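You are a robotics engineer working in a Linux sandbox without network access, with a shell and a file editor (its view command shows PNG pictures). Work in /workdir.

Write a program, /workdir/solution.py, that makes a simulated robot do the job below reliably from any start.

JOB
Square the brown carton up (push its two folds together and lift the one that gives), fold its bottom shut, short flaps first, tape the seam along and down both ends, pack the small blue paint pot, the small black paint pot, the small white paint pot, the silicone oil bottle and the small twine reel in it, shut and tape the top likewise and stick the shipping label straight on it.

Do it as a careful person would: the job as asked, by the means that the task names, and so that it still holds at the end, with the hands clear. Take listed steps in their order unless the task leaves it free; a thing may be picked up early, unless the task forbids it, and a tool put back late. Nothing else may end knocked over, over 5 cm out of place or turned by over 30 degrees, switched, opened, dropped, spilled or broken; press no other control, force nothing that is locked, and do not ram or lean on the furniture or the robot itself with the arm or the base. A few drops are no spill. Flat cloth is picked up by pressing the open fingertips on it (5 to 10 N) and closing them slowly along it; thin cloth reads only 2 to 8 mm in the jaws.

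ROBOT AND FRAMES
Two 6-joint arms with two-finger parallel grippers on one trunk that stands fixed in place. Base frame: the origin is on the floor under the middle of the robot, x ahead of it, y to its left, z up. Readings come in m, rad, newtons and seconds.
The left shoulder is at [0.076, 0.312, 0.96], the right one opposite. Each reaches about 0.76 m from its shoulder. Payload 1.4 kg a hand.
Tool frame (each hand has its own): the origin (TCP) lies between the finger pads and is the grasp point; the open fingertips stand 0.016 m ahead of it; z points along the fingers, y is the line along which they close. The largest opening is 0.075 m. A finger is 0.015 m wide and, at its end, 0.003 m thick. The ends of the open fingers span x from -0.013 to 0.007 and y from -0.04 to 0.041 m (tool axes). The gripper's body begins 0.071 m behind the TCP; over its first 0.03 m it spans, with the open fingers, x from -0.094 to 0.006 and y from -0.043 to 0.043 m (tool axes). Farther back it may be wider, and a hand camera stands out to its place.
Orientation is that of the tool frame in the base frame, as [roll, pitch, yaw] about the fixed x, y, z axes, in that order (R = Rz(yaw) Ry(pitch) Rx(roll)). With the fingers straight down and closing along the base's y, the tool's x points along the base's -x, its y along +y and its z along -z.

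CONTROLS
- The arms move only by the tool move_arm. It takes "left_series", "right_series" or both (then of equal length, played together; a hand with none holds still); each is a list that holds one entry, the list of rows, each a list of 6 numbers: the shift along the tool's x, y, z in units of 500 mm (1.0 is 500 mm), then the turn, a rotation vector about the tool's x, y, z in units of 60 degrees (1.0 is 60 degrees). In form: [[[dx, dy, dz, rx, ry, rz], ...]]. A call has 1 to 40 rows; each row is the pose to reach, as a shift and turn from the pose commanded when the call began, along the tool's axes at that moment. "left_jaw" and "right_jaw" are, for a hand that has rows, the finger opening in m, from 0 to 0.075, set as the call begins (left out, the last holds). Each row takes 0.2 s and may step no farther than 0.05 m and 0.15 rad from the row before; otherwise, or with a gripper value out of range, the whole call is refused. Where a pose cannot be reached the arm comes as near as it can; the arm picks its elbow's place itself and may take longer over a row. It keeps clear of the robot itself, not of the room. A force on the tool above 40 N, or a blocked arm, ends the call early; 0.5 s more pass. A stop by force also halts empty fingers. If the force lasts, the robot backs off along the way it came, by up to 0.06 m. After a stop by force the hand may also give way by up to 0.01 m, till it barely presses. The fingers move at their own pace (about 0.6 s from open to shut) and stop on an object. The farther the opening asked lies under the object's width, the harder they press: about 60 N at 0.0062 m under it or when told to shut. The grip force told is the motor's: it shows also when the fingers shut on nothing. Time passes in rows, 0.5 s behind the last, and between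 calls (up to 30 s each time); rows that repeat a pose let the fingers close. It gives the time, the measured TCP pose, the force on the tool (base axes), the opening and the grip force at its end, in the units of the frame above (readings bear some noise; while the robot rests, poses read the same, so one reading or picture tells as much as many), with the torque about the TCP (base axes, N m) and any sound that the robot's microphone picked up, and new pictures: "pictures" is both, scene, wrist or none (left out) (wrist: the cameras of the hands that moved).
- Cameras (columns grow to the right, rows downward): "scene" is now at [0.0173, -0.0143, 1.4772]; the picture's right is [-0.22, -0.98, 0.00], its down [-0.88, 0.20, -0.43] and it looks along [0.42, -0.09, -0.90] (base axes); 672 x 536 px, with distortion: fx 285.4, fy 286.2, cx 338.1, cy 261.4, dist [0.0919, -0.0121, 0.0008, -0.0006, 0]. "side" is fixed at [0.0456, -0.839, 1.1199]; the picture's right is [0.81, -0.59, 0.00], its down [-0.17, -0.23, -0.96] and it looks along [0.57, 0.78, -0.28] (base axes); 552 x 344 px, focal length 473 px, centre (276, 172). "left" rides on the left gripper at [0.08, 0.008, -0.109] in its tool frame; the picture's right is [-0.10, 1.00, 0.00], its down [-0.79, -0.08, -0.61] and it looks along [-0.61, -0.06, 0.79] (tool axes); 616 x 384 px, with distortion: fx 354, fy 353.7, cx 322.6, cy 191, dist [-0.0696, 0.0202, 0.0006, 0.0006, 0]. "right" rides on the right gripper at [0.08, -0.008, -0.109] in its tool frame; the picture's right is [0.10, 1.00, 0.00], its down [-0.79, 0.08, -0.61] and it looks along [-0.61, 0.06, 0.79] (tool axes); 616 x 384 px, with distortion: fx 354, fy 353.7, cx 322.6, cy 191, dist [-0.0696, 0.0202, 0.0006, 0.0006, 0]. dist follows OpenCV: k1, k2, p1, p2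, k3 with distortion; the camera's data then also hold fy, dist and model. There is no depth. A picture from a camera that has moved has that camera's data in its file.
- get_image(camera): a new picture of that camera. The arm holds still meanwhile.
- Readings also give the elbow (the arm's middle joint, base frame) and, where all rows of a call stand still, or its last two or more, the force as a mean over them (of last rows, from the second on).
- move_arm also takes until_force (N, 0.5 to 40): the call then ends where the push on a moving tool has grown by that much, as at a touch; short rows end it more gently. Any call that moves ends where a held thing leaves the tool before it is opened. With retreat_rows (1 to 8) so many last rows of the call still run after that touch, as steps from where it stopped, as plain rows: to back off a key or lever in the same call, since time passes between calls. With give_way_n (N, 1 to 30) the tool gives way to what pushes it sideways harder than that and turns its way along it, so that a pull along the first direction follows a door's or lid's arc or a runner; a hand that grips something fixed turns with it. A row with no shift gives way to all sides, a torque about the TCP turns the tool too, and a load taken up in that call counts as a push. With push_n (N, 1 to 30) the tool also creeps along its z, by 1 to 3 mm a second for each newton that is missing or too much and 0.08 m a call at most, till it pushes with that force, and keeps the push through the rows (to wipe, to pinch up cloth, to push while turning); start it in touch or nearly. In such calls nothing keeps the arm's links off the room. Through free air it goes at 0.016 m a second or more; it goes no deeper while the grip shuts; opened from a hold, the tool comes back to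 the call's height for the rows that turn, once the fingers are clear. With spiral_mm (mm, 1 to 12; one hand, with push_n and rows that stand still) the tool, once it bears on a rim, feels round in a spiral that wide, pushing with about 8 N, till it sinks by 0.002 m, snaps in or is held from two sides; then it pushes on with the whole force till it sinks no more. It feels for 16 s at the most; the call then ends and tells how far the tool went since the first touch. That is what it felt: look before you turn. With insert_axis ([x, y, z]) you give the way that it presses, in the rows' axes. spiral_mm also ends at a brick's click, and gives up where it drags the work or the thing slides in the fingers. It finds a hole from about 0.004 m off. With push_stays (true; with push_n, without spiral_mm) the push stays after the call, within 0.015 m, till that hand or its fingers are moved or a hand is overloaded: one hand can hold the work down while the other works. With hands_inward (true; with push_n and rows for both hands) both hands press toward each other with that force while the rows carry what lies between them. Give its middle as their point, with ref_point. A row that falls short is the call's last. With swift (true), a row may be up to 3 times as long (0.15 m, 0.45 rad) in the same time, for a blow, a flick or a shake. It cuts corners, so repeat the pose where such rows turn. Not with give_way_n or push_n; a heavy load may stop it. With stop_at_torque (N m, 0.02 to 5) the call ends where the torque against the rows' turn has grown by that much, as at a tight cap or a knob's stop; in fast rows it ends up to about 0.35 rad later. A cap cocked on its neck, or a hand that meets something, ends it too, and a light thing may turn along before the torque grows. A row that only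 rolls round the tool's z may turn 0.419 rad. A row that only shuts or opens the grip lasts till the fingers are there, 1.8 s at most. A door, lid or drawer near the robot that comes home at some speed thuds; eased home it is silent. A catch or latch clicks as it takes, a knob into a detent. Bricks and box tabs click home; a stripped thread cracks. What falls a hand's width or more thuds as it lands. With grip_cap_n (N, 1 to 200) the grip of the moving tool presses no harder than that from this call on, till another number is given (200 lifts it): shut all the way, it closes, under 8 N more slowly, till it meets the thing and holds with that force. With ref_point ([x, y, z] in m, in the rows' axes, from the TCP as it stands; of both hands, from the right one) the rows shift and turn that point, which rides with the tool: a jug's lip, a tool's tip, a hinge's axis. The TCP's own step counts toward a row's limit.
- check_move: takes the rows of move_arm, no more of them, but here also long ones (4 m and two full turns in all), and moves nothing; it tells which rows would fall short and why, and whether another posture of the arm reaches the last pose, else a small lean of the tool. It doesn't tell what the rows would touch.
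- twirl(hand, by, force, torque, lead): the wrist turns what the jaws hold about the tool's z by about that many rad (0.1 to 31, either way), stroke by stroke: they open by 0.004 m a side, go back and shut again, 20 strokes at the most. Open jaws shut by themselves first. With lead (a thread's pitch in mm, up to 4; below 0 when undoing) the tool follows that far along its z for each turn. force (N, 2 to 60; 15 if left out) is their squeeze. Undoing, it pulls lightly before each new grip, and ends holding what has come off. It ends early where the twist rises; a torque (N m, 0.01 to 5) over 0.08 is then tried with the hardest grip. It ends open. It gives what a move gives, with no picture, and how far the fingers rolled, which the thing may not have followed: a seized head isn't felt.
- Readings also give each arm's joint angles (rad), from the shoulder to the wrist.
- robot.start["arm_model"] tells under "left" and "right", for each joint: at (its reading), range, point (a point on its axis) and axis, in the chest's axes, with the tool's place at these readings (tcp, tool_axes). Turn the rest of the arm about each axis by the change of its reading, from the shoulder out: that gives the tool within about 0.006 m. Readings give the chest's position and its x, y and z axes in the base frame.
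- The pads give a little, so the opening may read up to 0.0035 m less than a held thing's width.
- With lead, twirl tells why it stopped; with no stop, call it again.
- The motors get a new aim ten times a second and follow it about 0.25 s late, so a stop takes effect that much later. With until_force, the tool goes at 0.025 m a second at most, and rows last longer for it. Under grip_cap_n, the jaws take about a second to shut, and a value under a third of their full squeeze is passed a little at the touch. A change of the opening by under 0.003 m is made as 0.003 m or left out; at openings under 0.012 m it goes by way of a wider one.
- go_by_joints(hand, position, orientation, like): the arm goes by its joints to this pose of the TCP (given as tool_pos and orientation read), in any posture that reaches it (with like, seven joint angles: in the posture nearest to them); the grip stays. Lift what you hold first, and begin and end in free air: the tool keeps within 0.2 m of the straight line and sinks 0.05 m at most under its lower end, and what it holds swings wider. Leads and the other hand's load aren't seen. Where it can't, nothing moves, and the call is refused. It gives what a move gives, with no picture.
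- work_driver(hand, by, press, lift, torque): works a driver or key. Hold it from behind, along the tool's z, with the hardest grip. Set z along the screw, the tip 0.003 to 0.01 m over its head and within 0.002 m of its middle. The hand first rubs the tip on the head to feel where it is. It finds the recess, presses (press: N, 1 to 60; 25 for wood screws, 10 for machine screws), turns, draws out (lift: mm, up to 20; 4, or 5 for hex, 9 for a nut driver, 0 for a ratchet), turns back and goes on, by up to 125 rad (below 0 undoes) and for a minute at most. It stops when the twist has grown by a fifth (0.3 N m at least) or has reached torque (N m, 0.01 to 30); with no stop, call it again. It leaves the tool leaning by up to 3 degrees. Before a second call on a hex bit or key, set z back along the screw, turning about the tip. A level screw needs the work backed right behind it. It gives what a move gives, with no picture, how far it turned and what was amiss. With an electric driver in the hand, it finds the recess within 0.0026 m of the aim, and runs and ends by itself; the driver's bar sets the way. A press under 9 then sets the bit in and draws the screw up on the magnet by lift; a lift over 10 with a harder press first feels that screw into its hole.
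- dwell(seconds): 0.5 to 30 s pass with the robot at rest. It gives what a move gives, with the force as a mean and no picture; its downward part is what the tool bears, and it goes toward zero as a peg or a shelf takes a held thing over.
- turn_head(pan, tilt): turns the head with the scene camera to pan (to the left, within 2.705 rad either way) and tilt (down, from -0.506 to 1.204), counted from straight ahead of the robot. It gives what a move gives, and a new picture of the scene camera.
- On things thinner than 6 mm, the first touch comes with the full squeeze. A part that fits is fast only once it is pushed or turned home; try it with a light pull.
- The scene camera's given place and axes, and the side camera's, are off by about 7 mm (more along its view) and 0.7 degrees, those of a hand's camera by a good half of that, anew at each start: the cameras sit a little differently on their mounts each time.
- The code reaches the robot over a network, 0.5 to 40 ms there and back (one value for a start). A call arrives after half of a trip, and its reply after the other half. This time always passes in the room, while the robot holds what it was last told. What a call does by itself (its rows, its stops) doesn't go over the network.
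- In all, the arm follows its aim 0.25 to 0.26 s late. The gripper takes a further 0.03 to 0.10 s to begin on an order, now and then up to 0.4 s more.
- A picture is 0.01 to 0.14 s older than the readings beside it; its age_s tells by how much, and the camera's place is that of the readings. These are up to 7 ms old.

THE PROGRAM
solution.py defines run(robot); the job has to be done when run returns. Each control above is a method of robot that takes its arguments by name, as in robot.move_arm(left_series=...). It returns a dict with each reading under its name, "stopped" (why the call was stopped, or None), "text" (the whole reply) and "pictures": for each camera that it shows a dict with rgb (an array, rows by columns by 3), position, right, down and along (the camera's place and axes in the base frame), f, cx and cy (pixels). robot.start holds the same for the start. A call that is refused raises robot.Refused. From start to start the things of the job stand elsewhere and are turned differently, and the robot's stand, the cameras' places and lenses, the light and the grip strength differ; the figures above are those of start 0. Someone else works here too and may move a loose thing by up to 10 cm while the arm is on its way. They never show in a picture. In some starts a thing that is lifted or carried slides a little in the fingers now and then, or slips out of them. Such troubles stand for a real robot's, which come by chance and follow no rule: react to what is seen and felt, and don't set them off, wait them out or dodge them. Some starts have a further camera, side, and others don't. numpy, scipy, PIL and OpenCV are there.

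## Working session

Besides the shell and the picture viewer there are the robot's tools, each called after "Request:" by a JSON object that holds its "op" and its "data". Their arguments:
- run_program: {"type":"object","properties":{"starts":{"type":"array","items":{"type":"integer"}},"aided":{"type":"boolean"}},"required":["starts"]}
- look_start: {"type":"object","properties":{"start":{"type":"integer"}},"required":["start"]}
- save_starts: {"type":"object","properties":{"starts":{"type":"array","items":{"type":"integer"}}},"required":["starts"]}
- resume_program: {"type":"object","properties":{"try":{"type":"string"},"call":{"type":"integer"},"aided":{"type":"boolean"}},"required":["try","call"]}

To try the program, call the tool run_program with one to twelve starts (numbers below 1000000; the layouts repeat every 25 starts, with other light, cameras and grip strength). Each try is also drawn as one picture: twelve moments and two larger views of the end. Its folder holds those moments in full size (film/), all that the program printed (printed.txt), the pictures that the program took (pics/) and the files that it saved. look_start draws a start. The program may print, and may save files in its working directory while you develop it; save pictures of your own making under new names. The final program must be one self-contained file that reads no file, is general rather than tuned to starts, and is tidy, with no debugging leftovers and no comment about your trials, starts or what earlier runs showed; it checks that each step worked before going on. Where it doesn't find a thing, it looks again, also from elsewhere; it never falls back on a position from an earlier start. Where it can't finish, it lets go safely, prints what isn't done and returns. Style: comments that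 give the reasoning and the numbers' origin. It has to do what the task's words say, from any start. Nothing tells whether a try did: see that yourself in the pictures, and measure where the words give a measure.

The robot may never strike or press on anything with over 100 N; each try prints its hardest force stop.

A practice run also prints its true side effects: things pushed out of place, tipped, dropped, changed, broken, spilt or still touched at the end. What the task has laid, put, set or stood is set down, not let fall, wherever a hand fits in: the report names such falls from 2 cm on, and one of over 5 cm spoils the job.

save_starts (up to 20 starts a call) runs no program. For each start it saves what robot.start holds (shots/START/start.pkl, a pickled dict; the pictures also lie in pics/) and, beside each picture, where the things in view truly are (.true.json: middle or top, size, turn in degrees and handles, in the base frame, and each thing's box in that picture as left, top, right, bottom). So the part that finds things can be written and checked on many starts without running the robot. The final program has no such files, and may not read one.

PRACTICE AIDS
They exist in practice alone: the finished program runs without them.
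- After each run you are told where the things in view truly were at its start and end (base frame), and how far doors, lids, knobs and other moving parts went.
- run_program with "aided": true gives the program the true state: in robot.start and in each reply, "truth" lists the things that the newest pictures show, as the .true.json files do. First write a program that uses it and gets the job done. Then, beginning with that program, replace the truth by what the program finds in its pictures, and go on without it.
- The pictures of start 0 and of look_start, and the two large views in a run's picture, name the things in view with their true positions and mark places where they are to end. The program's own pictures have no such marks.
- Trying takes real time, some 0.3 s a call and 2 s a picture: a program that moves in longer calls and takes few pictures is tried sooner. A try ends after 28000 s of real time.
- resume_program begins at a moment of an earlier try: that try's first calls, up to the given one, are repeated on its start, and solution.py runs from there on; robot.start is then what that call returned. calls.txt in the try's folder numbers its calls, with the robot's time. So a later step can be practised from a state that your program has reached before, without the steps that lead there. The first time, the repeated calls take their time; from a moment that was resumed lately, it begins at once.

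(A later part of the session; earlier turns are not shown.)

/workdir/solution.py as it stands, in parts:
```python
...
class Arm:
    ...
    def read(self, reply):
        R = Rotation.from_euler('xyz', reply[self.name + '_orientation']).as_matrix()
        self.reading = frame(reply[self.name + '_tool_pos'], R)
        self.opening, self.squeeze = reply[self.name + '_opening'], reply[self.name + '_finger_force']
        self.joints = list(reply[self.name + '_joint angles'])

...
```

```bash
cd /workdir; wc -l solution.py; python -c "import ast;ast.parse(open('solution.py').read());print('ok')"; grep -c '#dev' solution.py; ls runs | tail -5
```

```text
2844 solution.py
ok
0
149_start160
149_start163
149_start164
149_start166
149_start169
```

Request:
{"op": "run_program", "data": {"starts": [216,217,218,219,220,221,222,223,224,225]}}

```text
start 216: the program ran to its end; ended at 2146 s after 1284 calls; force stops 0; side effects: none; picture: runs/150_start216/film.png
truly, at the start (base frame, m): brown carton middle [0.457, -0.096, 0.742], turned -115.0 degrees; small blue paint pot middle [0.394, 0.25, 0.776], turned -89.0 degrees; brown carton inside top [0.417, -0.078, 0.821], turned -115.0 degrees; small black paint pot middle [0.406, 0.173, 0.776], turned -81.0 degrees; small white paint pot middle [0.419, 0.096, 0.776], turned -73.0 degrees; silicone oil bottle middle [0.32, 0.205, 0.783], turned -81.0 degrees; small twine reel middle [0.335, 0.116, 0.772], turned 99.0 degrees; shipping label middle [0.549, 0.112, 0.815], turned -85.0 degrees; order board middle [0.365, 0.167, 0.743], turned -81.0 degrees; brown carton back bottom flap middle [0.31, -0.199, 0.751], turned to 0.0 degrees (shut 90.0, open 0.0); brown carton front bottom flap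 middle [0.376, -0.059, 0.742], turned to 0.0 degrees (shut 90.0, open 0.0); brown carton left bottom flap middle [0.391, -0.035, 0.748], turned to 0.0 degrees (shut 90.0, open 0.0); brown carton right bottom flap middle [0.302, -0.226, 0.744], turned to -0.0 degrees (shut 90.0, open 0.0); brown carton back wall middle [0.392, -0.237, 0.751], turned to 178.0 degrees (shut 90.0, open 0.0); brown carton left wall middle [0.469, -0.071, 0.748], turned to 2.0 degrees (shut 90.0, open 0.0); brown carton right wall middle [0.38, -0.262, 0.744], turned to 2.0 degrees (shut 90.0, open 0.0)
truly, at the end (base frame, m): small blue paint pot middle [0.434, -0.151, 0.777], turned 9.0 degrees; brown carton inside top [0.466, -0.228, 0.748], turned -92.0 degrees; small black paint pot middle [0.521, -0.151, 0.777], turned 28.0 degrees; small white paint pot middle [0.426, -0.228, 0.773], turned 43.0 degrees; silicone oil bottle middle [0.482, -0.185, 0.784], turned 26.0 degrees; small twine reel middle [0.51, -0.225, 0.769], turned -139.0 degrees; shipping label middle [0.448, -0.229, 0.845], turned 177.0 degrees
truly, parts that move: brown carton back bottom flap turns from 90 (shut) to 0 (open) degrees: 0 at the start, -23.2 to 90.6 on the way, 90 at the end; brown carton front bottom flap turns from 90 (shut) to 0 (open) degrees: 0 at the start, -9.5 to 90.6 on the way, 90 at the end; brown carton left bottom flap turns from 90 (shut) to 0 (open) degrees: 0 at the start, 0 to 170.2 on the way, 89.7 at the end; brown carton right bottom flap turns from 90 (shut) to 0 (open) degrees: -0 at the start, -0 to 168.8 on the way, 91.3 at the end; brown carton back wall turns from 90 (shut) to 0 (open) degrees: 178 at the start, 45 to 178 on the way, 92.5 at the end; brown carton left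 wall turns from 90 (shut) to 0 (open) degrees: 2 at the start, 2 to 93.1 on the way, 87.5 at the end; brown carton right wall turns from 90 (shut) to 0 (open) degrees: 2 at the start, 2 to 135 on the way, 87.5 at the end; brown carton back top flap turns from 90 (shut) to 0 (open) degrees: 0 at the start, -14.4 to 90.3 on the way, 90.3 at the end
Could not square the carton up: the flat carton does not slide to its place.
Could not tape the first half of the bottom seam: a move ended early: stopped in row 22 (right hand): the held thing left the tool; the commanded pose is now the measured one.
Could not tape the first half of the bottom seam: a move ended early: stopped in row 8 (right hand): the held thing left the tool; the commanded pose is now the measured one.
The job is done.

start 217: the program ran to its end; ended at 1865 s after 1103 calls; force stops 1, the hardest at 40 N; side effects: none; picture: runs/150_start217/film.png
truly, at the start (base frame, m): brown carton middle [0.524, -0.232, 0.742], turned -87.0 degrees; small blue paint pot middle [0.447, -0.011, 0.776], turned 87.0 degrees; brown carton inside top [0.48, -0.235, 0.821], turned -87.0 degrees; small black paint pot middle [0.44, 0.066, 0.776], turned 95.0 degrees; small white paint pot middle [0.433, 0.144, 0.776], turned 103.0 degrees; silicone oil bottle middle [0.524, 0.029, 0.783], turned 95.0 degrees; small twine reel middle [0.516, 0.118, 0.772], turned -85.0 degrees; shipping label middle [0.666, 0.014, 0.815], turned -94.0 degrees; brown carton left bottom flap middle [0.437, -0.209, 0.748], turned to 0.0 degrees (shut 90.0, open 0.0); brown carton front bottom flap middle [0.434, -0.237, 0.742], turned to 0.0 degrees (shut 90.0, open 0.0); order board middle [0.482, 0.07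, 0.743], turned 95.0 degrees; brown carton left wall middle [0.523, -0.205, 0.748], turned to 2.0 degrees (shut 90.0, open 0.0); brown carton back bottom flap middle [0.442, -0.392, 0.751], turned to 0.0 degrees (shut 90.0, open 0.0); brown carton right bottom flap middle [0.448, -0.419, 0.744], turned to -0.0 degrees (shut 90.0, open 0.0); brown carton left top flap middle [0.609, -0.2, 0.748], turned to 0.0 degrees (shut 90.0, open 0.0); brown carton back wall middle [0.532, -0.387, 0.751], turned to 178.0 degrees (shut 90.0, open 0.0)
truly, at the end (base frame, m): small blue paint pot middle [0.421, -0.149, 0.777], turned -107.0 degrees; brown carton inside top [0.472, -0.224, 0.748], turned -89.0 degrees; small black paint pot middle [0.523, -0.143, 0.777], turned -114.0 degrees; small white paint pot middle [0.432, -0.22, 0.773], turned -154.0 degrees; silicone oil bottle middle [0.479, -0.179, 0.784], turned 174.0 degrees; small twine reel middle [0.5, -0.223, 0.769], turned 24.0 degrees; shipping label middle [0.456, -0.229, 0.845], turned 179.0 degrees
truly, parts that move: brown carton left bottom flap turns from 90 (shut) to 0 (open) degrees: 0 at the start, 0 to 169.9 on the way, 89.7 at the end; brown carton front bottom flap turns from 90 (shut) to 0 (open) degrees: 0 at the start, -6.2 to 90.7 on the way, 90 at the end; brown carton left wall turns from 90 (shut) to 0 (open) degrees: 2 at the start, 2 to 94.2 on the way, 90 at the end; brown carton back bottom flap turns from 90 (shut) to 0 (open) degrees: 0 at the start, -31.4 to 90.7 on the way, 90 at the end; brown carton right bottom flap turns from 90 (shut) to 0 (open) degrees: -0 at the start, -0.9 to 172 on the way, 92.9 at the end; brown carton left top flap turns from 90 (shut) to 0 (open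) degrees: 0 at the start, 0 to 102.8 on the way, 89.9 at the end; brown carton back wall turns from 90 (shut) to 0 (open) degrees: 178 at the start, 45 to 178 on the way, 90 at the end; brown carton front top flap turns from 90 (shut) to 0 (open) degrees: 0 at the start, -5.1 to 90.7 on the way, 90.2 at the end
Could not pack the oil bottle: a move ended early: stopped in row 1 (right hand): the force on the tool passed its limit at 40 N (the readings are from after the stop); the commanded pose is now the measured one.
The job is done.

start 218: the program ran to its end; ended at 1704 s after 1027 calls; force stops 0; side effects: none; picture: runs/150_start218/film.png
truly, at the start (base frame, m): brown carton middle [0.511, -0.14, 0.742], turned -92.0 degrees; small blue paint pot middle [0.512, 0.173, 0.776], turned -98.0 degrees; brown carton inside top [0.466, -0.139, 0.821], turned -92.0 degrees; small black paint pot middle [0.512, 0.095, 0.776], turned -90.0 degrees; small white paint pot middle [0.512, 0.017, 0.776], turned -82.0 degrees; silicone oil bottle middle [0.432, 0.14, 0.783], turned -90.0 degrees; small twine reel middle [0.432, 0.05, 0.772], turned 90.0 degrees; shipping label middle [0.639, 0.09, 0.815], turned -90.0 degrees; brown carton left bottom flap middle [0.425, -0.11, 0.748], turned to 0.0 degrees (shut 90.0, open 0.0); brown carton front bottom flap middle [0.421, -0.137, 0.742], turned to -0.0 degrees (shut 90.0, open 0.0); brown carton back bottom flap middle [0.416, -0.292, 0.751], turned to 0.0 degrees (shut 90.0, open 0.0); brown carton left wall middle [0.512, -0.113, 0.748], turned to 2.0 degrees (shut 90.0, open 0.0); brown carton right bottom flap middle [0.419, -0.32, 0.744], turned to -0.0 degrees (shut 90.0, open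 0.0); brown carton back wall middle [0.506, -0.295, 0.751], turned to 178.0 degrees (shut 90.0, open 0.0); brown carton right wall middle [0.505, -0.323, 0.744], turned to 2.0 degrees (shut 90.0, open 0.0); order board middle [0.47, 0.095, 0.743], turned -90.0 degrees
truly, at the end (base frame, m): small blue paint pot middle [0.423, -0.142, 0.777], turned -32.0 degrees; brown carton inside top [0.471, -0.218, 0.748], turned -89.0 degrees; small black paint pot middle [0.521, -0.135, 0.777], turned 24.0 degrees; small white paint pot middle [0.424, -0.238, 0.765], turned -2.0 degrees; silicone oil bottle middle [0.482, -0.17, 0.784], turned 8.0 degrees; small twine reel middle [0.498, -0.212, 0.769], turned -135.0 degrees; shipping label middle [0.45, -0.231, 0.845], turned 180.0 degrees
truly, parts that move: brown carton left bottom flap turns from 90 (shut) to 0 (open) degrees: 0 at the start, 0 to 172 on the way, 89.7 at the end; brown carton front bottom flap turns from 90 (shut) to 0 (open) degrees: -0 at the start, -5.1 to 91 on the way, 90 at the end; brown carton back bottom flap turns from 90 (shut) to 0 (open) degrees: 0 at the start, -32.8 to 90.9 on the way, 90 at the end; brown carton left wall turns from 90 (shut) to 0 (open) degrees: 2 at the start, 2 to 95.6 on the way, 89.2 at the end; brown carton right bottom flap turns from 90 (shut) to 0 (open) degrees: -0 at the start, -0 to 172 on the way, 89.7 at the end; brown carton back wall turns from 90 (shut) to 0 (open) degrees: 178 at the start, 45 to 178 on the way, 90.8 at the end; brown carton right wall turns from 90 (shut) to 0 (open) degrees: 2 at the start, 2 to 135 on the way, 89.2 at the end; brown carton left top flap turns from 90 (shut) to 0 (open) degrees: 0 at the start, -0.2 to 103.5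 on the way, 90 at the end
The job is done.

start 219: the program ran to its end; ended at 1711 s after 1000 calls; force stops 0; side effects: none; picture: runs/150_start219/film.png
truly, at the start (base frame, m): small blue paint pot middle [0.306, -0.103, 0.776], turned 74.0 degrees; brown carton inside top [0.405, -0.283, 0.821], turned -85.0 degrees; small black paint pot middle [0.317, -0.025, 0.776], turned 82.0 degrees; small white paint pot middle [0.328, 0.052, 0.776], turned 90.0 degrees; silicone oil bottle middle [0.39, -0.081, 0.783], turned 82.0 degrees; small twine reel middle [0.403, 0.008, 0.772], turned -98.0 degrees; shipping label middle [0.551, -0.015, 0.815], turned -75.0 degrees; brown carton left bottom flap middle [0.361, -0.26, 0.748], turned to 0.0 degrees (shut 90.0, open 0.0); brown carton front bottom flap middle [0.36, -0.287, 0.742], turned to 0.0 degrees (shut 90.0, open 0.0); brown carton back bottom flap middle [0.375, -0.442, 0.751], turned to 0.0 degrees (shut 90.0, open 0.0); brown carton left wall middle [0.447, -0.251, 0.748], turned to 2.0 degrees (shut 90.0, open 0.0); brown carton right bottom flap middle [0.381, -0.469, 0.744], turned to -0.0 degrees (shut 90.0, open 0.0); brown carton back wall middle [0.464, -0.433, 0.751], turned to 178.0 degrees (shut 90.0, open 0.0); brown carton right wall middle [0.467, -0.461, 0.744], turned to 2.0 degrees (shut 90.0, open 0.0); brown carton left top flap middle [0.533, -0.243, 0.748], turned to 0.0 degrees (shut 90.0, open 0.0); brown carton front top flap middle [0.539, -0.27, 0.742], turned to 0.0 degrees (shut 90.0, open 0.0)
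truly, at the end (base frame, m): brown carton middle [0.483, -0.296, 0.792], turned -94.0 degrees; small blue paint pot middle [0.366, -0.211, 0.777], turned -117.0 degrees; brown carton inside top [0.404, -0.29, 0.748], turned -94.0 degrees; small black paint pot middle [0.457, -0.224, 0.777], turned -103.0 degrees; small white paint pot middle [0.362, -0.287, 0.773], turned -87.0 degrees; silicone oil bottle middle [0.42, -0.252, 0.784], turned -85.0 degrees; small twine reel middle [0.446, -0.29, 0.769], turned 61.0 degrees; shipping label middle [0.384, -0.29, 0.845], turned 178.0 degrees
truly, parts that move: brown carton left bottom flap turns from 90 (shut) to 0 (open) degrees: 0 at the start, 0 to 172 on the way, 89.7 at the end; brown carton front bottom flap turns from 90 (shut) to 0 (open) degrees: 0 at the start, -6.8 to 90.5 on the way, 90 at the end; brown carton back bottom flap turns from 90 (shut) to 0 (open) degrees: 0 at the start, -13.7 to 90.4 on the way, 90 at the end; brown carton left wall turns from 90 (shut) to 0 (open) degrees: 2 at the start, 2 to 96.6 on the way, 87.6 at the end; brown carton right bottom flap turns from 90 (shut) to 0 (open) degrees: -0 at the start, -0.6 to 169.9 on the way, 89.9 at the end; brown carton back wall turns from 90 (shut) to 0 (open) degrees: 178 at the start, 45 to 178 on the way, 92.4 at the end; brown carton right wall turns from 90 (shut) to 0 (open) degrees: 2 at the start, 2 to 135 on the way, 87.6 at the end; brown carton left top flap turns from 90 (shut) to 0 (open) degrees: 0 at the start, -5 to 102.2 on the way, 89.8 at the end
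The job is done.

start 220: the program ran to its end; ended at 1771 s after 1056 calls; force stops 0; side effects: none; picture: runs/150_start220/film.png
truly, at the start (base frame, m): small blue paint pot middle [0.384, 0.133, 0.776], turned -89.0 degrees; brown carton inside top [0.433, -0.204, 0.821], turned -118.0 degrees; small black paint pot middle [0.396, 0.056, 0.776], turned -81.0 degrees; small white paint pot middle [0.408, -0.021, 0.776], turned -73.0 degrees; silicone oil bottle middle [0.31, 0.088, 0.783], turned -81.0 degrees; small twine reel middle [0.324, -0.001, 0.772], turned 99.0 degrees; shipping label middle [0.516, 0.001, 0.815], turned -87.0 degrees; brown carton front bottom flap middle [0.393, -0.183, 0.742], turned to 0.0 degrees (shut 90.0, open 0.0); brown carton left bottom flap middle [0.409, -0.16, 0.748], turned to 0.0 degrees (shut 90.0, open 0.0); brown carton back bottom flap middle [0.321, -0.32, 0.751], turned to 0.0 degrees (shut 90.0, open 0.0); brown carton left wall middle [0.485, -0.2, 0.748], turned to 2.0 degrees (shut 90.0, open 0.0); brown carton right bottom flap middle [0.311, -0.346, 0.744], turned to -0.0 degrees (shut 90.0, open 0.0); brown carton back wall middle [0.4, -0.362, 0.751], turned to 178.0 degrees (shut 90.0, open 0.0); brown carton right wall middle [0.387, -0.387, 0.744], turned to 2.0 degrees (shut 90.0, open 0.0); brown carton left top flap middle [0.562, -0.241, 0.748], turned to 0.0 degrees (shut 90.0, open 0.0); brown carton front top flap middle [0.552, -0.267, 0.742], turned to 0.0 degrees (shut 90.0, open 0.0)
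truly, at the end (base frame, m): brown carton middle [0.533, -0.224, 0.792], turned -90.0 degrees; small blue paint pot middle [0.42, -0.146, 0.777], turned 12.0 degrees; brown carton inside top [0.454, -0.224, 0.748], turned -90.0 degrees; small black paint pot middle [0.498, -0.15, 0.777], turned 46.0 degrees; small white paint pot middle [0.412, -0.224, 0.773], turned 44.0 degrees; silicone oil bottle middle [0.468, -0.188, 0.784], turned 62.0 degrees; small twine reel middle [0.498, -0.223, 0.769], turned -65.0 degrees; shipping label middle [0.435, -0.226, 0.845], turned -179.0 degrees
truly, parts that move: brown carton front bottom flap turns from 90 (shut) to 0 (open) degrees: 0 at the start, -5.7 to 90.5 on the way, 90 at the end; brown carton left bottom flap turns from 90 (shut) to 0 (open) degrees: 0 at the start, 0 to 170.1 on the way, 89.7 at the end; brown carton back bottom flap turns from 90 (shut) to 0 (open) degrees: 0 at the start, -14.2 to 90.4 on the way, 90 at the end; brown carton left wall turns from 90 (shut) to 0 (open) degrees: 2 at the start, 2 to 93.8 on the way, 87.5 at the end; brown carton right bottom flap turns from 90 (shut) to 0 (open) degrees: -0 at the start, -0.2 to 168.9 on the way, 92.3 at the end; brown carton back wall turns from 90 (shut) to 0 (open) degrees: 178 at the start, 45 to 178 on the way, 92.5 at the end; brown carton right wall turns from 90 (shut) to 0 (open) degrees: 2 at the start, 2 to 135 on the way, 87.5 at the end; brown carton left top flap turns from 90 (shut) to 0 (open) degrees: 0 at the start, 0 to 95.8 on the way, 90 at the end
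The job is done.

start 221: the program ran to its end; ended at 1787 s after 1077 calls; force stops 0; side effects: none; picture: runs/150_start221/film.png
truly, at the start (base frame, m): brown carton middle [0.48, -0.1, 0.742], turned -93.0 degrees; small blue paint pot middle [0.421, 0.317, 0.776], turned -82.0 degrees; brown carton inside top [0.436, -0.098, 0.821], turned -93.0 degrees; small black paint pot middle [0.442, 0.242, 0.776], turned -74.0 degrees; small white paint pot middle [0.464, 0.167, 0.776], turned -66.0 degrees; silicone oil bottle middle [0.353, 0.263, 0.783], turned -74.0 degrees; small twine reel middle [0.378, 0.176, 0.772], turned 106.0 degrees; shipping label middle [0.609, 0.17, 0.815], turned -64.0 degrees; brown carton left bottom flap middle [0.396, -0.068, 0.748], turned to 0.0 degrees (shut 90.0, open 0.0); brown carton front bottom flap middle [0.39, -0.096, 0.742], turned to 0.0 degrees (shut 90.0, open 0.0); order board middle [0.402, 0.23, 0.743], turned -74.0 degrees; brown carton back bottom flap middle [0.383, -0.25, 0.751], turned to 0.0 degrees (shut 90.0, open 0.0); brown carton left wall middle [0.482, -0.072, 0.748], turned to 2.0 degrees (shut 90.0, open 0.0); brown carton right bottom flap middle [0.386, -0.278, 0.744], turned to -0.0 degrees (shut 90.0, open 0.0); brown carton back wall middle [0.473, -0.254, 0.751], turned to 178.0 degrees (shut 90.0, open 0.0); brown carton left top flap middle [0.568, -0.076, 0.748], turned to 0.0 degrees (shut 90.0, open 0.0)
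truly, at the end (base frame, m): brown carton middle [0.529, -0.213, 0.792], turned -91.0 degrees; small blue paint pot middle [0.399, -0.134, 0.777], turned -44.0 degrees; brown carton inside top [0.45, -0.212, 0.748], turned -91.0 degrees; small black paint pot middle [0.483, -0.131, 0.777], turned 49.0 degrees; small white paint pot middle [0.398, -0.208, 0.773], turned 40.0 degrees; silicone oil bottle middle [0.456, -0.162, 0.784], turned 4.0 degrees; small twine reel middle [0.475, -0.207, 0.769], turned -154.0 degrees; shipping label middle [0.423, -0.212, 0.845], turned -180.0 degrees
truly, parts that move: brown carton left bottom flap turns from 90 (shut) to 0 (open) degrees: 0 at the start, 0 to 169.7 on the way, 89.7 at the end; brown carton front bottom flap turns from 90 (shut) to 0 (open) degrees: 0 at the start, -6.4 to 90.4 on the way, 90 at the end; brown carton back bottom flap turns from 90 (shut) to 0 (open) degrees: 0 at the start, -21.1 to 90.6 on the way, 90 at the end; brown carton left wall turns from 90 (shut) to 0 (open) degrees: 2 at the start, 2 to 135 on the way, 88.6 at the end; brown carton right bottom flap turns from 90 (shut) to 0 (open) degrees: -0 at the start, -0 to 169.7 on the way, 92.8 at the end; brown carton back wall turns from 90 (shut) to 0 (open) degrees: 178 at the start, 45 to 178 on the way, 91.4 at the end; brown carton left top flap turns from 90 (shut) to 0 (open) degrees: 0 at the start, -0.4 to 103.7 on the way, 90 at the end; brown carton front top flap turns from 90 (shut) to 0 (open) degrees: 0 at the start, -4.7 to 90.7 on the way, 90.1 at the end
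The job is done.

start 222: the program ran to its end; ended at 1864 s after 1136 calls; force stops 0; side effects: none; picture: runs/150_start222/film.png
truly, at the start (base frame, m): brown carton middle [0.506, -0.07, 0.742], turned -85.0 degrees; small blue paint pot middle [0.428, 0.089, 0.776], turned 81.0 degrees; brown carton inside top [0.462, -0.074, 0.821], turned -85.0 degrees; small black paint pot middle [0.429, 0.167, 0.776], turned 89.0 degrees; small white paint pot middle [0.43, 0.245, 0.776], turned 97.0 degrees; silicone oil bottle middle [0.509, 0.121, 0.783], turned 89.0 degrees; small twine reel middle [0.51, 0.211, 0.772], turned -91.0 degrees; shipping label middle [0.636, 0.149, 0.815], turned -94.0 degrees; brown carton left bottom flap middle [0.418, -0.05, 0.748], turned to 0.0 degrees (shut 90.0, open 0.0); brown carton front bottom flap middle [0.417, -0.078, 0.742], turned to 0.0 degrees (shut 90.0, open 0.0); brown carton back bottom flap middle [0.43, -0.233, 0.751], turned to 0.0 degrees (shut 90.0, open 0.0); brown carton left wall middle [0.504, -0.043, 0.748], turned to 2.0 degrees (shut 90.0, open 0.0); brown carton right bottom flap middle [0.436, -0.26, 0.744], turned to -0.0 degrees (shut 90.0, open 0.0); brown carton back wall middle [0.52, -0.225, 0.751], turned to 178.0 degrees (shut 90.0, open 0.0); brown carton right wall middle [0.522, -0.253, 0.744], turned to 2.0 degrees (shut 90.0, open 0.0); order board middle [0.471, 0.166, 0.743], turned 89.0 degrees
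truly, at the end (base frame, m): small blue paint pot middle [0.411, -0.151, 0.777], turned 179.0 degrees; brown carton inside top [0.454, -0.224, 0.748], turned -91.0 degrees; small black paint pot middle [0.489, -0.152, 0.777], turned -152.0 degrees; small white paint pot middle [0.419, -0.224, 0.773], turned -166.0 degrees; silicone oil bottle middle [0.466, -0.183, 0.784], turned -165.0 degrees; small twine reel middle [0.485, -0.227, 0.769], turned 7.0 degrees; shipping label middle [0.436, -0.229, 0.845], turned 178.0 degrees
truly, parts that move: brown carton left bottom flap turns from 90 (shut) to 0 (open) degrees: 0 at the start, 0 to 172 on the way, 89.7 at the end; brown carton front bottom flap turns from 90 (shut) to 0 (open) degrees: 0 at the start, -5.3 to 90.5 on the way, 90 at the end; brown carton back bottom flap turns from 90 (shut) to 0 (open) degrees: 0 at the start, -31.1 to 90.6 on the way, 90 at the end; brown carton left wall turns from 90 (shut) to 0 (open) degrees: 2 at the start, 2 to 93.6 on the way, 87.9 at the end; brown carton right bottom flap turns from 90 (shut) to 0 (open) degrees: -0 at the start, -4.3 to 172 on the way, 93.9 at the end; brown carton back wall turns from 90 (shut) to 0 (open) degrees: 178 at the start, 45 to 178 on the way, 92.1 at the end; brown carton right wall turns from 90 (shut) to 0 (open) degrees: 2 at the start, 2 to 135 on the way, 87.9 at the end; brown carton left top flap turns from 90 (shut) to 0 (open) degrees: 0 at the start, -0.6 to 102.6 on the way, 89.9 at the end
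The job is done.

start 223: the program ran to its end; ended at 1814 s after 1086 calls; force stops 0; side effects: none; picture: runs/150_start223/film.png
truly, at the start (base frame, m): brown carton middle [0.525, -0.172, 0.742], turned -90.0 degrees; small blue paint pot middle [0.512, 0.173, 0.776], turned -98.0 degrees; brown carton inside top [0.48, -0.172, 0.821], turned -90.0 degrees; small black paint pot middle [0.512, 0.095, 0.776], turned -90.0 degrees; small white paint pot middle [0.512, 0.017, 0.776], turned -82.0 degrees; silicone oil bottle middle [0.432, 0.14, 0.783], turned -90.0 degrees; small twine reel middle [0.432, 0.05, 0.772], turned 90.0 degrees; shipping label middle [0.639, 0.09, 0.815], turned -90.0 degrees; brown carton left bottom flap middle [0.439, -0.144, 0.748], turned to 0.0 degrees (shut 90.0, open 0.0); brown carton front bottom flap middle [0.435, -0.172, 0.742], turned to 0.0 degrees (shut 90.0, open 0.0); brown carton left wall middle [0.525, -0.144, 0.748], turned to 2.0 degrees (shut 90.0, open 0.0); brown carton back bottom flap middle [0.435, -0.327, 0.751], turned to 0.0 degrees (shut 90.0, open 0.0); order board middle [0.47, 0.095, 0.743], turned -90.0 degrees; brown carton right bottom flap middle [0.439, -0.354, 0.744], turned to -0.0 degrees (shut 90.0, open 0.0); brown carton back wall middle [0.525, -0.327, 0.751], turned to 178.0 degrees (shut 90.0, open 0.0)
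truly, at the end (base frame, m): brown carton middle [0.536, -0.225, 0.792], turned -91.0 degrees; small blue paint pot middle [0.413, -0.153, 0.777], turned 21.0 degrees; brown carton inside top [0.457, -0.225, 0.748], turned -91.0 degrees; small black paint pot middle [0.492, -0.149, 0.777], turned 28.0 degrees; small white paint pot middle [0.416, -0.224, 0.773], turned 63.0 degrees; silicone oil bottle middle [0.47, -0.181, 0.784], turned 11.0 degrees; small twine reel middle [0.486, -0.23, 0.769], turned -150.0 degrees; shipping label middle [0.438, -0.23, 0.845], turned 179.0 degrees
truly, parts that move: brown carton left bottom flap turns from 90 (shut) to 0 (open) degrees: 0 at the start, 0 to 171.2 on the way, 89.7 at the end; brown carton front bottom flap turns from 90 (shut) to 0 (open) degrees: 0 at the start, -4.5 to 90.5 on the way, 90 at the end; brown carton left wall turns from 90 (shut) to 0 (open) degrees: 2 at the start, 2 to 94.9 on the way, 88 at the end; brown carton back bottom flap turns from 90 (shut) to 0 (open) degrees: 0 at the start, -30.9 to 90.6 on the way, 90 at the end; brown carton right bottom flap turns from 90 (shut) to 0 (open) degrees: -0 at the start, -3 to 171.3 on the way, 92.7 at the end; brown carton back wall turns from 90 (shut) to 0 (open) degrees: 178 at the start, 45 to 178 on the way, 92 at the end; brown carton left top flap turns from 90 (shut) to 0 (open) degrees: 0 at the start, -1.8 to 103.1 on the way, 89.9 at the end; brown carton front top flap turns from 90 (shut) to 0 (open) degrees: 0 at the start, -4.5 to 90.6 on the way, 90.2 at the end
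The job is done.

start 224: the program ran to its end; ended at 1732 s after 1054 calls; force stops 0; side effects: none; picture: runs/150_start224/film.png
truly, at the start (base frame, m): brown carton middle [0.525, -0.172, 0.742], turned -90.0 degrees; small blue paint pot middle [0.512, 0.173, 0.776], turned -98.0 degrees; brown carton inside top [0.48, -0.172, 0.821], turned -90.0 degrees; small black paint pot middle [0.512, 0.095, 0.776], turned -90.0 degrees; small white paint pot middle [0.512, 0.017, 0.776], turned -82.0 degrees; silicone oil bottle middle [0.432, 0.14, 0.783], turned -90.0 degrees; small twine reel middle [0.432, 0.05, 0.772], turned 90.0 degrees; shipping label middle [0.639, 0.09, 0.815], turned -90.0 degrees; brown carton left bottom flap middle [0.439, -0.144, 0.748], turned to 0.0 degrees (shut 90.0, open 0.0); brown carton front bottom flap middle [0.435, -0.172, 0.742], turned to 0.0 degrees (shut 90.0, open 0.0); brown carton left wall middle [0.525, -0.144, 0.748], turned to 2.0 degrees (shut 90.0, open 0.0); brown carton back bottom flap middle [0.435, -0.327, 0.751], turned to 0.0 degrees (shut 90.0, open 0.0); brown carton right bottom flap middle [0.439, -0.354, 0.744], turned to -0.0 degrees (shut 90.0, open 0.0); brown carton back wall middle [0.525, -0.327, 0.751], turned to 178.0 degrees (shut 90.0, open 0.0); order board middle [0.47, 0.095, 0.743], turned -90.0 degrees; brown carton left top flap middle [0.611, -0.144, 0.748], turned to 0.0 degrees (shut 90.0, open 0.0)
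truly, at the end (base frame, m): small blue paint pot middle [0.409, -0.147, 0.777], turned -54.0 degrees; brown carton inside top [0.452, -0.224, 0.748], turned -94.0 degrees; small black paint pot middle [0.492, -0.146, 0.777], turned 65.0 degrees; small white paint pot middle [0.412, -0.221, 0.773], turned 57.0 degrees; silicone oil bottle middle [0.466, -0.176, 0.784], turned 9.0 degrees; small twine reel middle [0.479, -0.229, 0.769], turned -124.0 degrees; shipping label middle [0.429, -0.231, 0.845], turned 175.0 degrees
truly, parts that move: brown carton left bottom flap turns from 90 (shut) to 0 (open) degrees: 0 at the start, 0 to 172 on the way, 89.7 at the end; brown carton front bottom flap turns from 90 (shut) to 0 (open) degrees: 0 at the start, -6 to 90.5 on the way, 90 at the end; brown carton left wall turns from 90 (shut) to 0 (open) degrees: 2 at the start, 2 to 95.9 on the way, 87.5 at the end; brown carton back bottom flap turns from 90 (shut) to 0 (open) degrees: 0 at the start, -24.9 to 90.4 on the way, 90 at the end; brown carton right bottom flap turns from 90 (shut) to 0 (open) degrees: -0 at the start, -2.4 to 165.3 on the way, 90.1 at the end; brown carton back wall turns from 90 (shut) to 0 (open) degrees: 178 at the start, 45 to 178 on the way, 92.5 at the end; brown carton left top flap turns from 90 (shut) to 0 (open) degrees: 0 at the start, -0.2 to 103.8 on the way, 90 at the end; brown carton front top flap turns from 90 (shut) to 0 (open) degrees: 0 at the start, -4.1 to 90.5 on the way, 90.2 at the end
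The job is done.

start 225: the program ran to its end; ended at 1807 s after 1097 calls; force stops 0; side effects: none; picture: runs/150_start225/film.png
truly, at the start (base frame, m): brown carton middle [0.503, -0.131, 0.742], turned -96.0 degrees; small blue paint pot middle [0.487, 0.254, 0.776], turned -89.0 degrees; brown carton inside top [0.459, -0.126, 0.821], turned -96.0 degrees; small black paint pot middle [0.499, 0.177, 0.776], turned -81.0 degrees; small white paint pot middle [0.512, 0.1, 0.776], turned -73.0 degrees; silicone oil bottle middle [0.413, 0.209, 0.783], turned -81.0 degrees; small twine reel middle [0.428, 0.12, 0.772], turned 99.0 degrees; shipping label middle [0.621, 0.033, 0.815], turned -87.0 degrees; brown carton left bottom flap middle [0.42, -0.095, 0.748], turned to 0.0 degrees (shut 90.0, open 0.0); brown carton front bottom flap middle [0.414, -0.122, 0.742], turned to 0.0 degrees (shut 90.0, open 0.0); brown carton back bottom flap middle [0.397, -0.276, 0.751], turned to 0.0 degrees (shut 90.0, open 0.0); brown carton left wall middle [0.506, -0.104, 0.748], turned to 2.0 degrees (shut 90.0, open 0.0); brown carton right bottom flap middle [0.398, -0.303, 0.744], turned to -0.0 degrees (shut 90.0, open 0.0); brown carton back wall middle [0.487, -0.285, 0.751], turned to 178.0 degrees (shut 90.0, open 0.0); brown carton right wall middle [0.484, -0.313, 0.744], turned to 2.0 degrees (shut 90.0, open 0.0); brown carton left top flap middle [0.592, -0.113, 0.748], turned to 0.0 degrees (shut 90.0, open 0.0)
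truly, at the end (base frame, m): small blue paint pot middle [0.413, -0.149, 0.777], turned 5.0 degrees; brown carton inside top [0.454, -0.229, 0.748], turned -94.0 degrees; small black paint pot middle [0.493, -0.154, 0.777], turned 64.0 degrees; small white paint pot middle [0.41, -0.225, 0.773], turned 48.0 degrees; silicone oil bottle middle [0.466, -0.185, 0.784], turned 20.0 degrees; small twine reel middle [0.483, -0.235, 0.769], turned -155.0 degrees; shipping label middle [0.431, -0.227, 0.845], turned 178.0 degrees
truly, parts that move: brown carton left bottom flap turns from 90 (shut) to 0 (open) degrees: 0 at the start, 0 to 171.7 on the way, 89.7 at the end; brown carton front bottom flap turns from 90 (shut) to 0 (open) degrees: 0 at the start, -5.8 to 90.5 on the way, 90 at the end; brown carton back bottom flap turns from 90 (shut) to 0 (open) degrees: 0 at the start, -28.5 to 90.6 on the way, 90 at the end; brown carton left wall turns from 90 (shut) to 0 (open) degrees: 2 at the start, 2 to 135 on the way, 87.5 at the end; brown carton right bottom flap turns from 90 (shut) to 0 (open) degrees: -0 at the start, -0.5 to 170.2 on the way, 95.3 at the end; brown carton back wall turns from 90 (shut) to 0 (open) degrees: 178 at the start, 45 to 178 on the way, 92.5 at the end; brown carton right wall turns from 90 (shut) to 0 (open) degrees: 2 at the start, 2 to 135 on the way, 87.5 at the end; brown carton left top flap turns from 90 (shut) to 0 (open) degrees: 0 at the start, -0.1 to 103.2 on the way, 90 at the end
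The job is done.
```

```bash
cd /workdir; for s in 216 217 218 219 220 221 222 223 224 225; do echo "== $s"; cat runs/150_start$s/printed.txt | cut -c1-220; cmp runs/150_start$s/solution.py solution.py && echo same; done; ls runs/150_start218 runs/150_start218/film
```

```text
== 216
Could not square the carton up: the flat carton does not slide to its place.
Could not tape the first half of the bottom seam: a move ended early: stopped in row 22 (right hand): the held thing left the tool; the commanded pose is now the measured one.
Could not tape the first half of the bottom seam: a move ended early: stopped in row 8 (right hand): the held thing left the tool; the commanded pose is now the measured one.
The job is done.
same
== 217
Could not pack the oil bottle: a move ended early: stopped in row 1 (right hand): the force on the tool passed its limit at 40 N (the readings are from after the stop); the commanded pose is now the measured one.
The job is done.
same
== 218
The job is done.
same
== 219
The job is done.
same
== 220
The job is done.
same
== 221
The job is done.
same
== 222
The job is done.
same
== 223
The job is done.
same
== 224
The job is done.
same
== 225
The job is done.
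same
runs/150_start218:
calls.txt
film
film.png
pics
printed.txt
solution.py

runs/150_start218/film:
00_0s.png
01_806s.png
02_1083s.png
03_1215s.png
04_1290s.png
05_1420s.png
06_1495s.png
07_1522s.png
08_1613s.png
09_1631s.png
10_1679s.png
11_1704s.png
```

View /workdir/runs/150_start218/film.png

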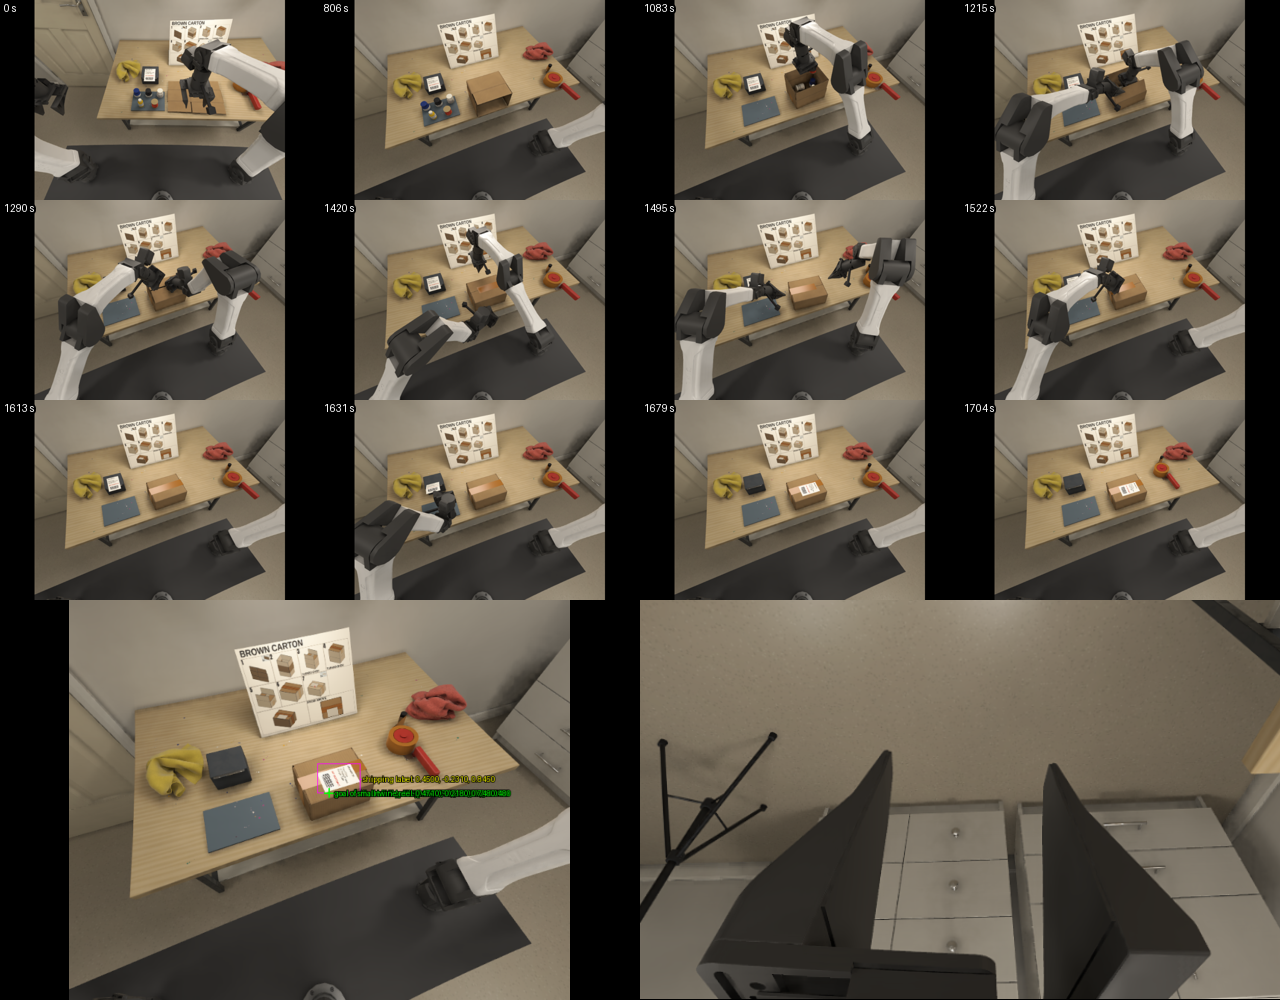

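```bash
cd /workdir; python - <<'E'
from PIL import Image, ImageDraw
import glob
W=Image.new('RGB',(1600,1020))
for i,s in enumerate(range(216,226)):
    f=sorted(glob.glob(f'runs/150_start{s}/film/*.png'))[-1]
    im=Image.open(f).convert('RGB'); w,h=im.size
    im=im.crop((int(w*.2),int(h*.15),int(w*.9),int(h*.75))).resize((400,340))
    ImageDraw.Draw(im).text((4,4),str(s),fill=(255,255,0))
    W.paste(im,((i%4)*400,(i//4)*340))
im=Image.open('runs/150_start218/film/02_1083s.png').convert('RGB'); w,h=im.size
im=im.crop((int(w*.40),int(h*.28),int(w*.66),int(h*.56))).resize((400,340),Image.LANCZOS)
ImageDraw.Draw(im).text((4,4),'218 packed',fill=(255,255,0))
W.paste(im,(800,680))
W.save('/tmp/ends150.png')
E
```

```text
(no output)
```

View /tmp/ends150.png

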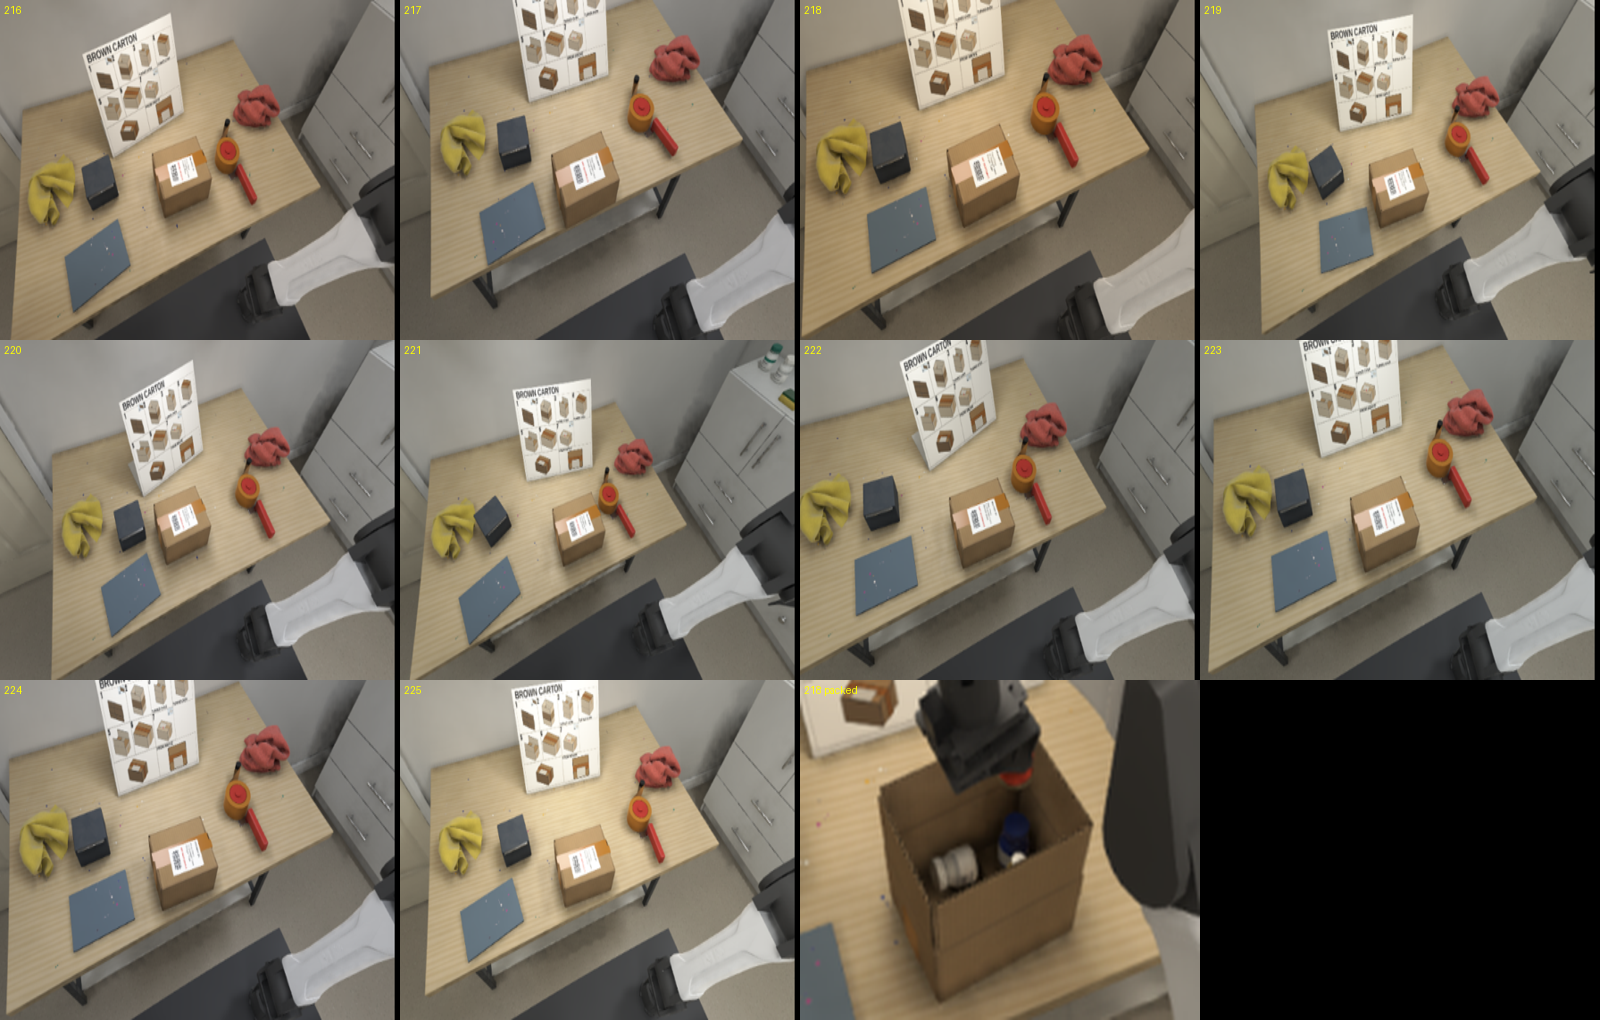

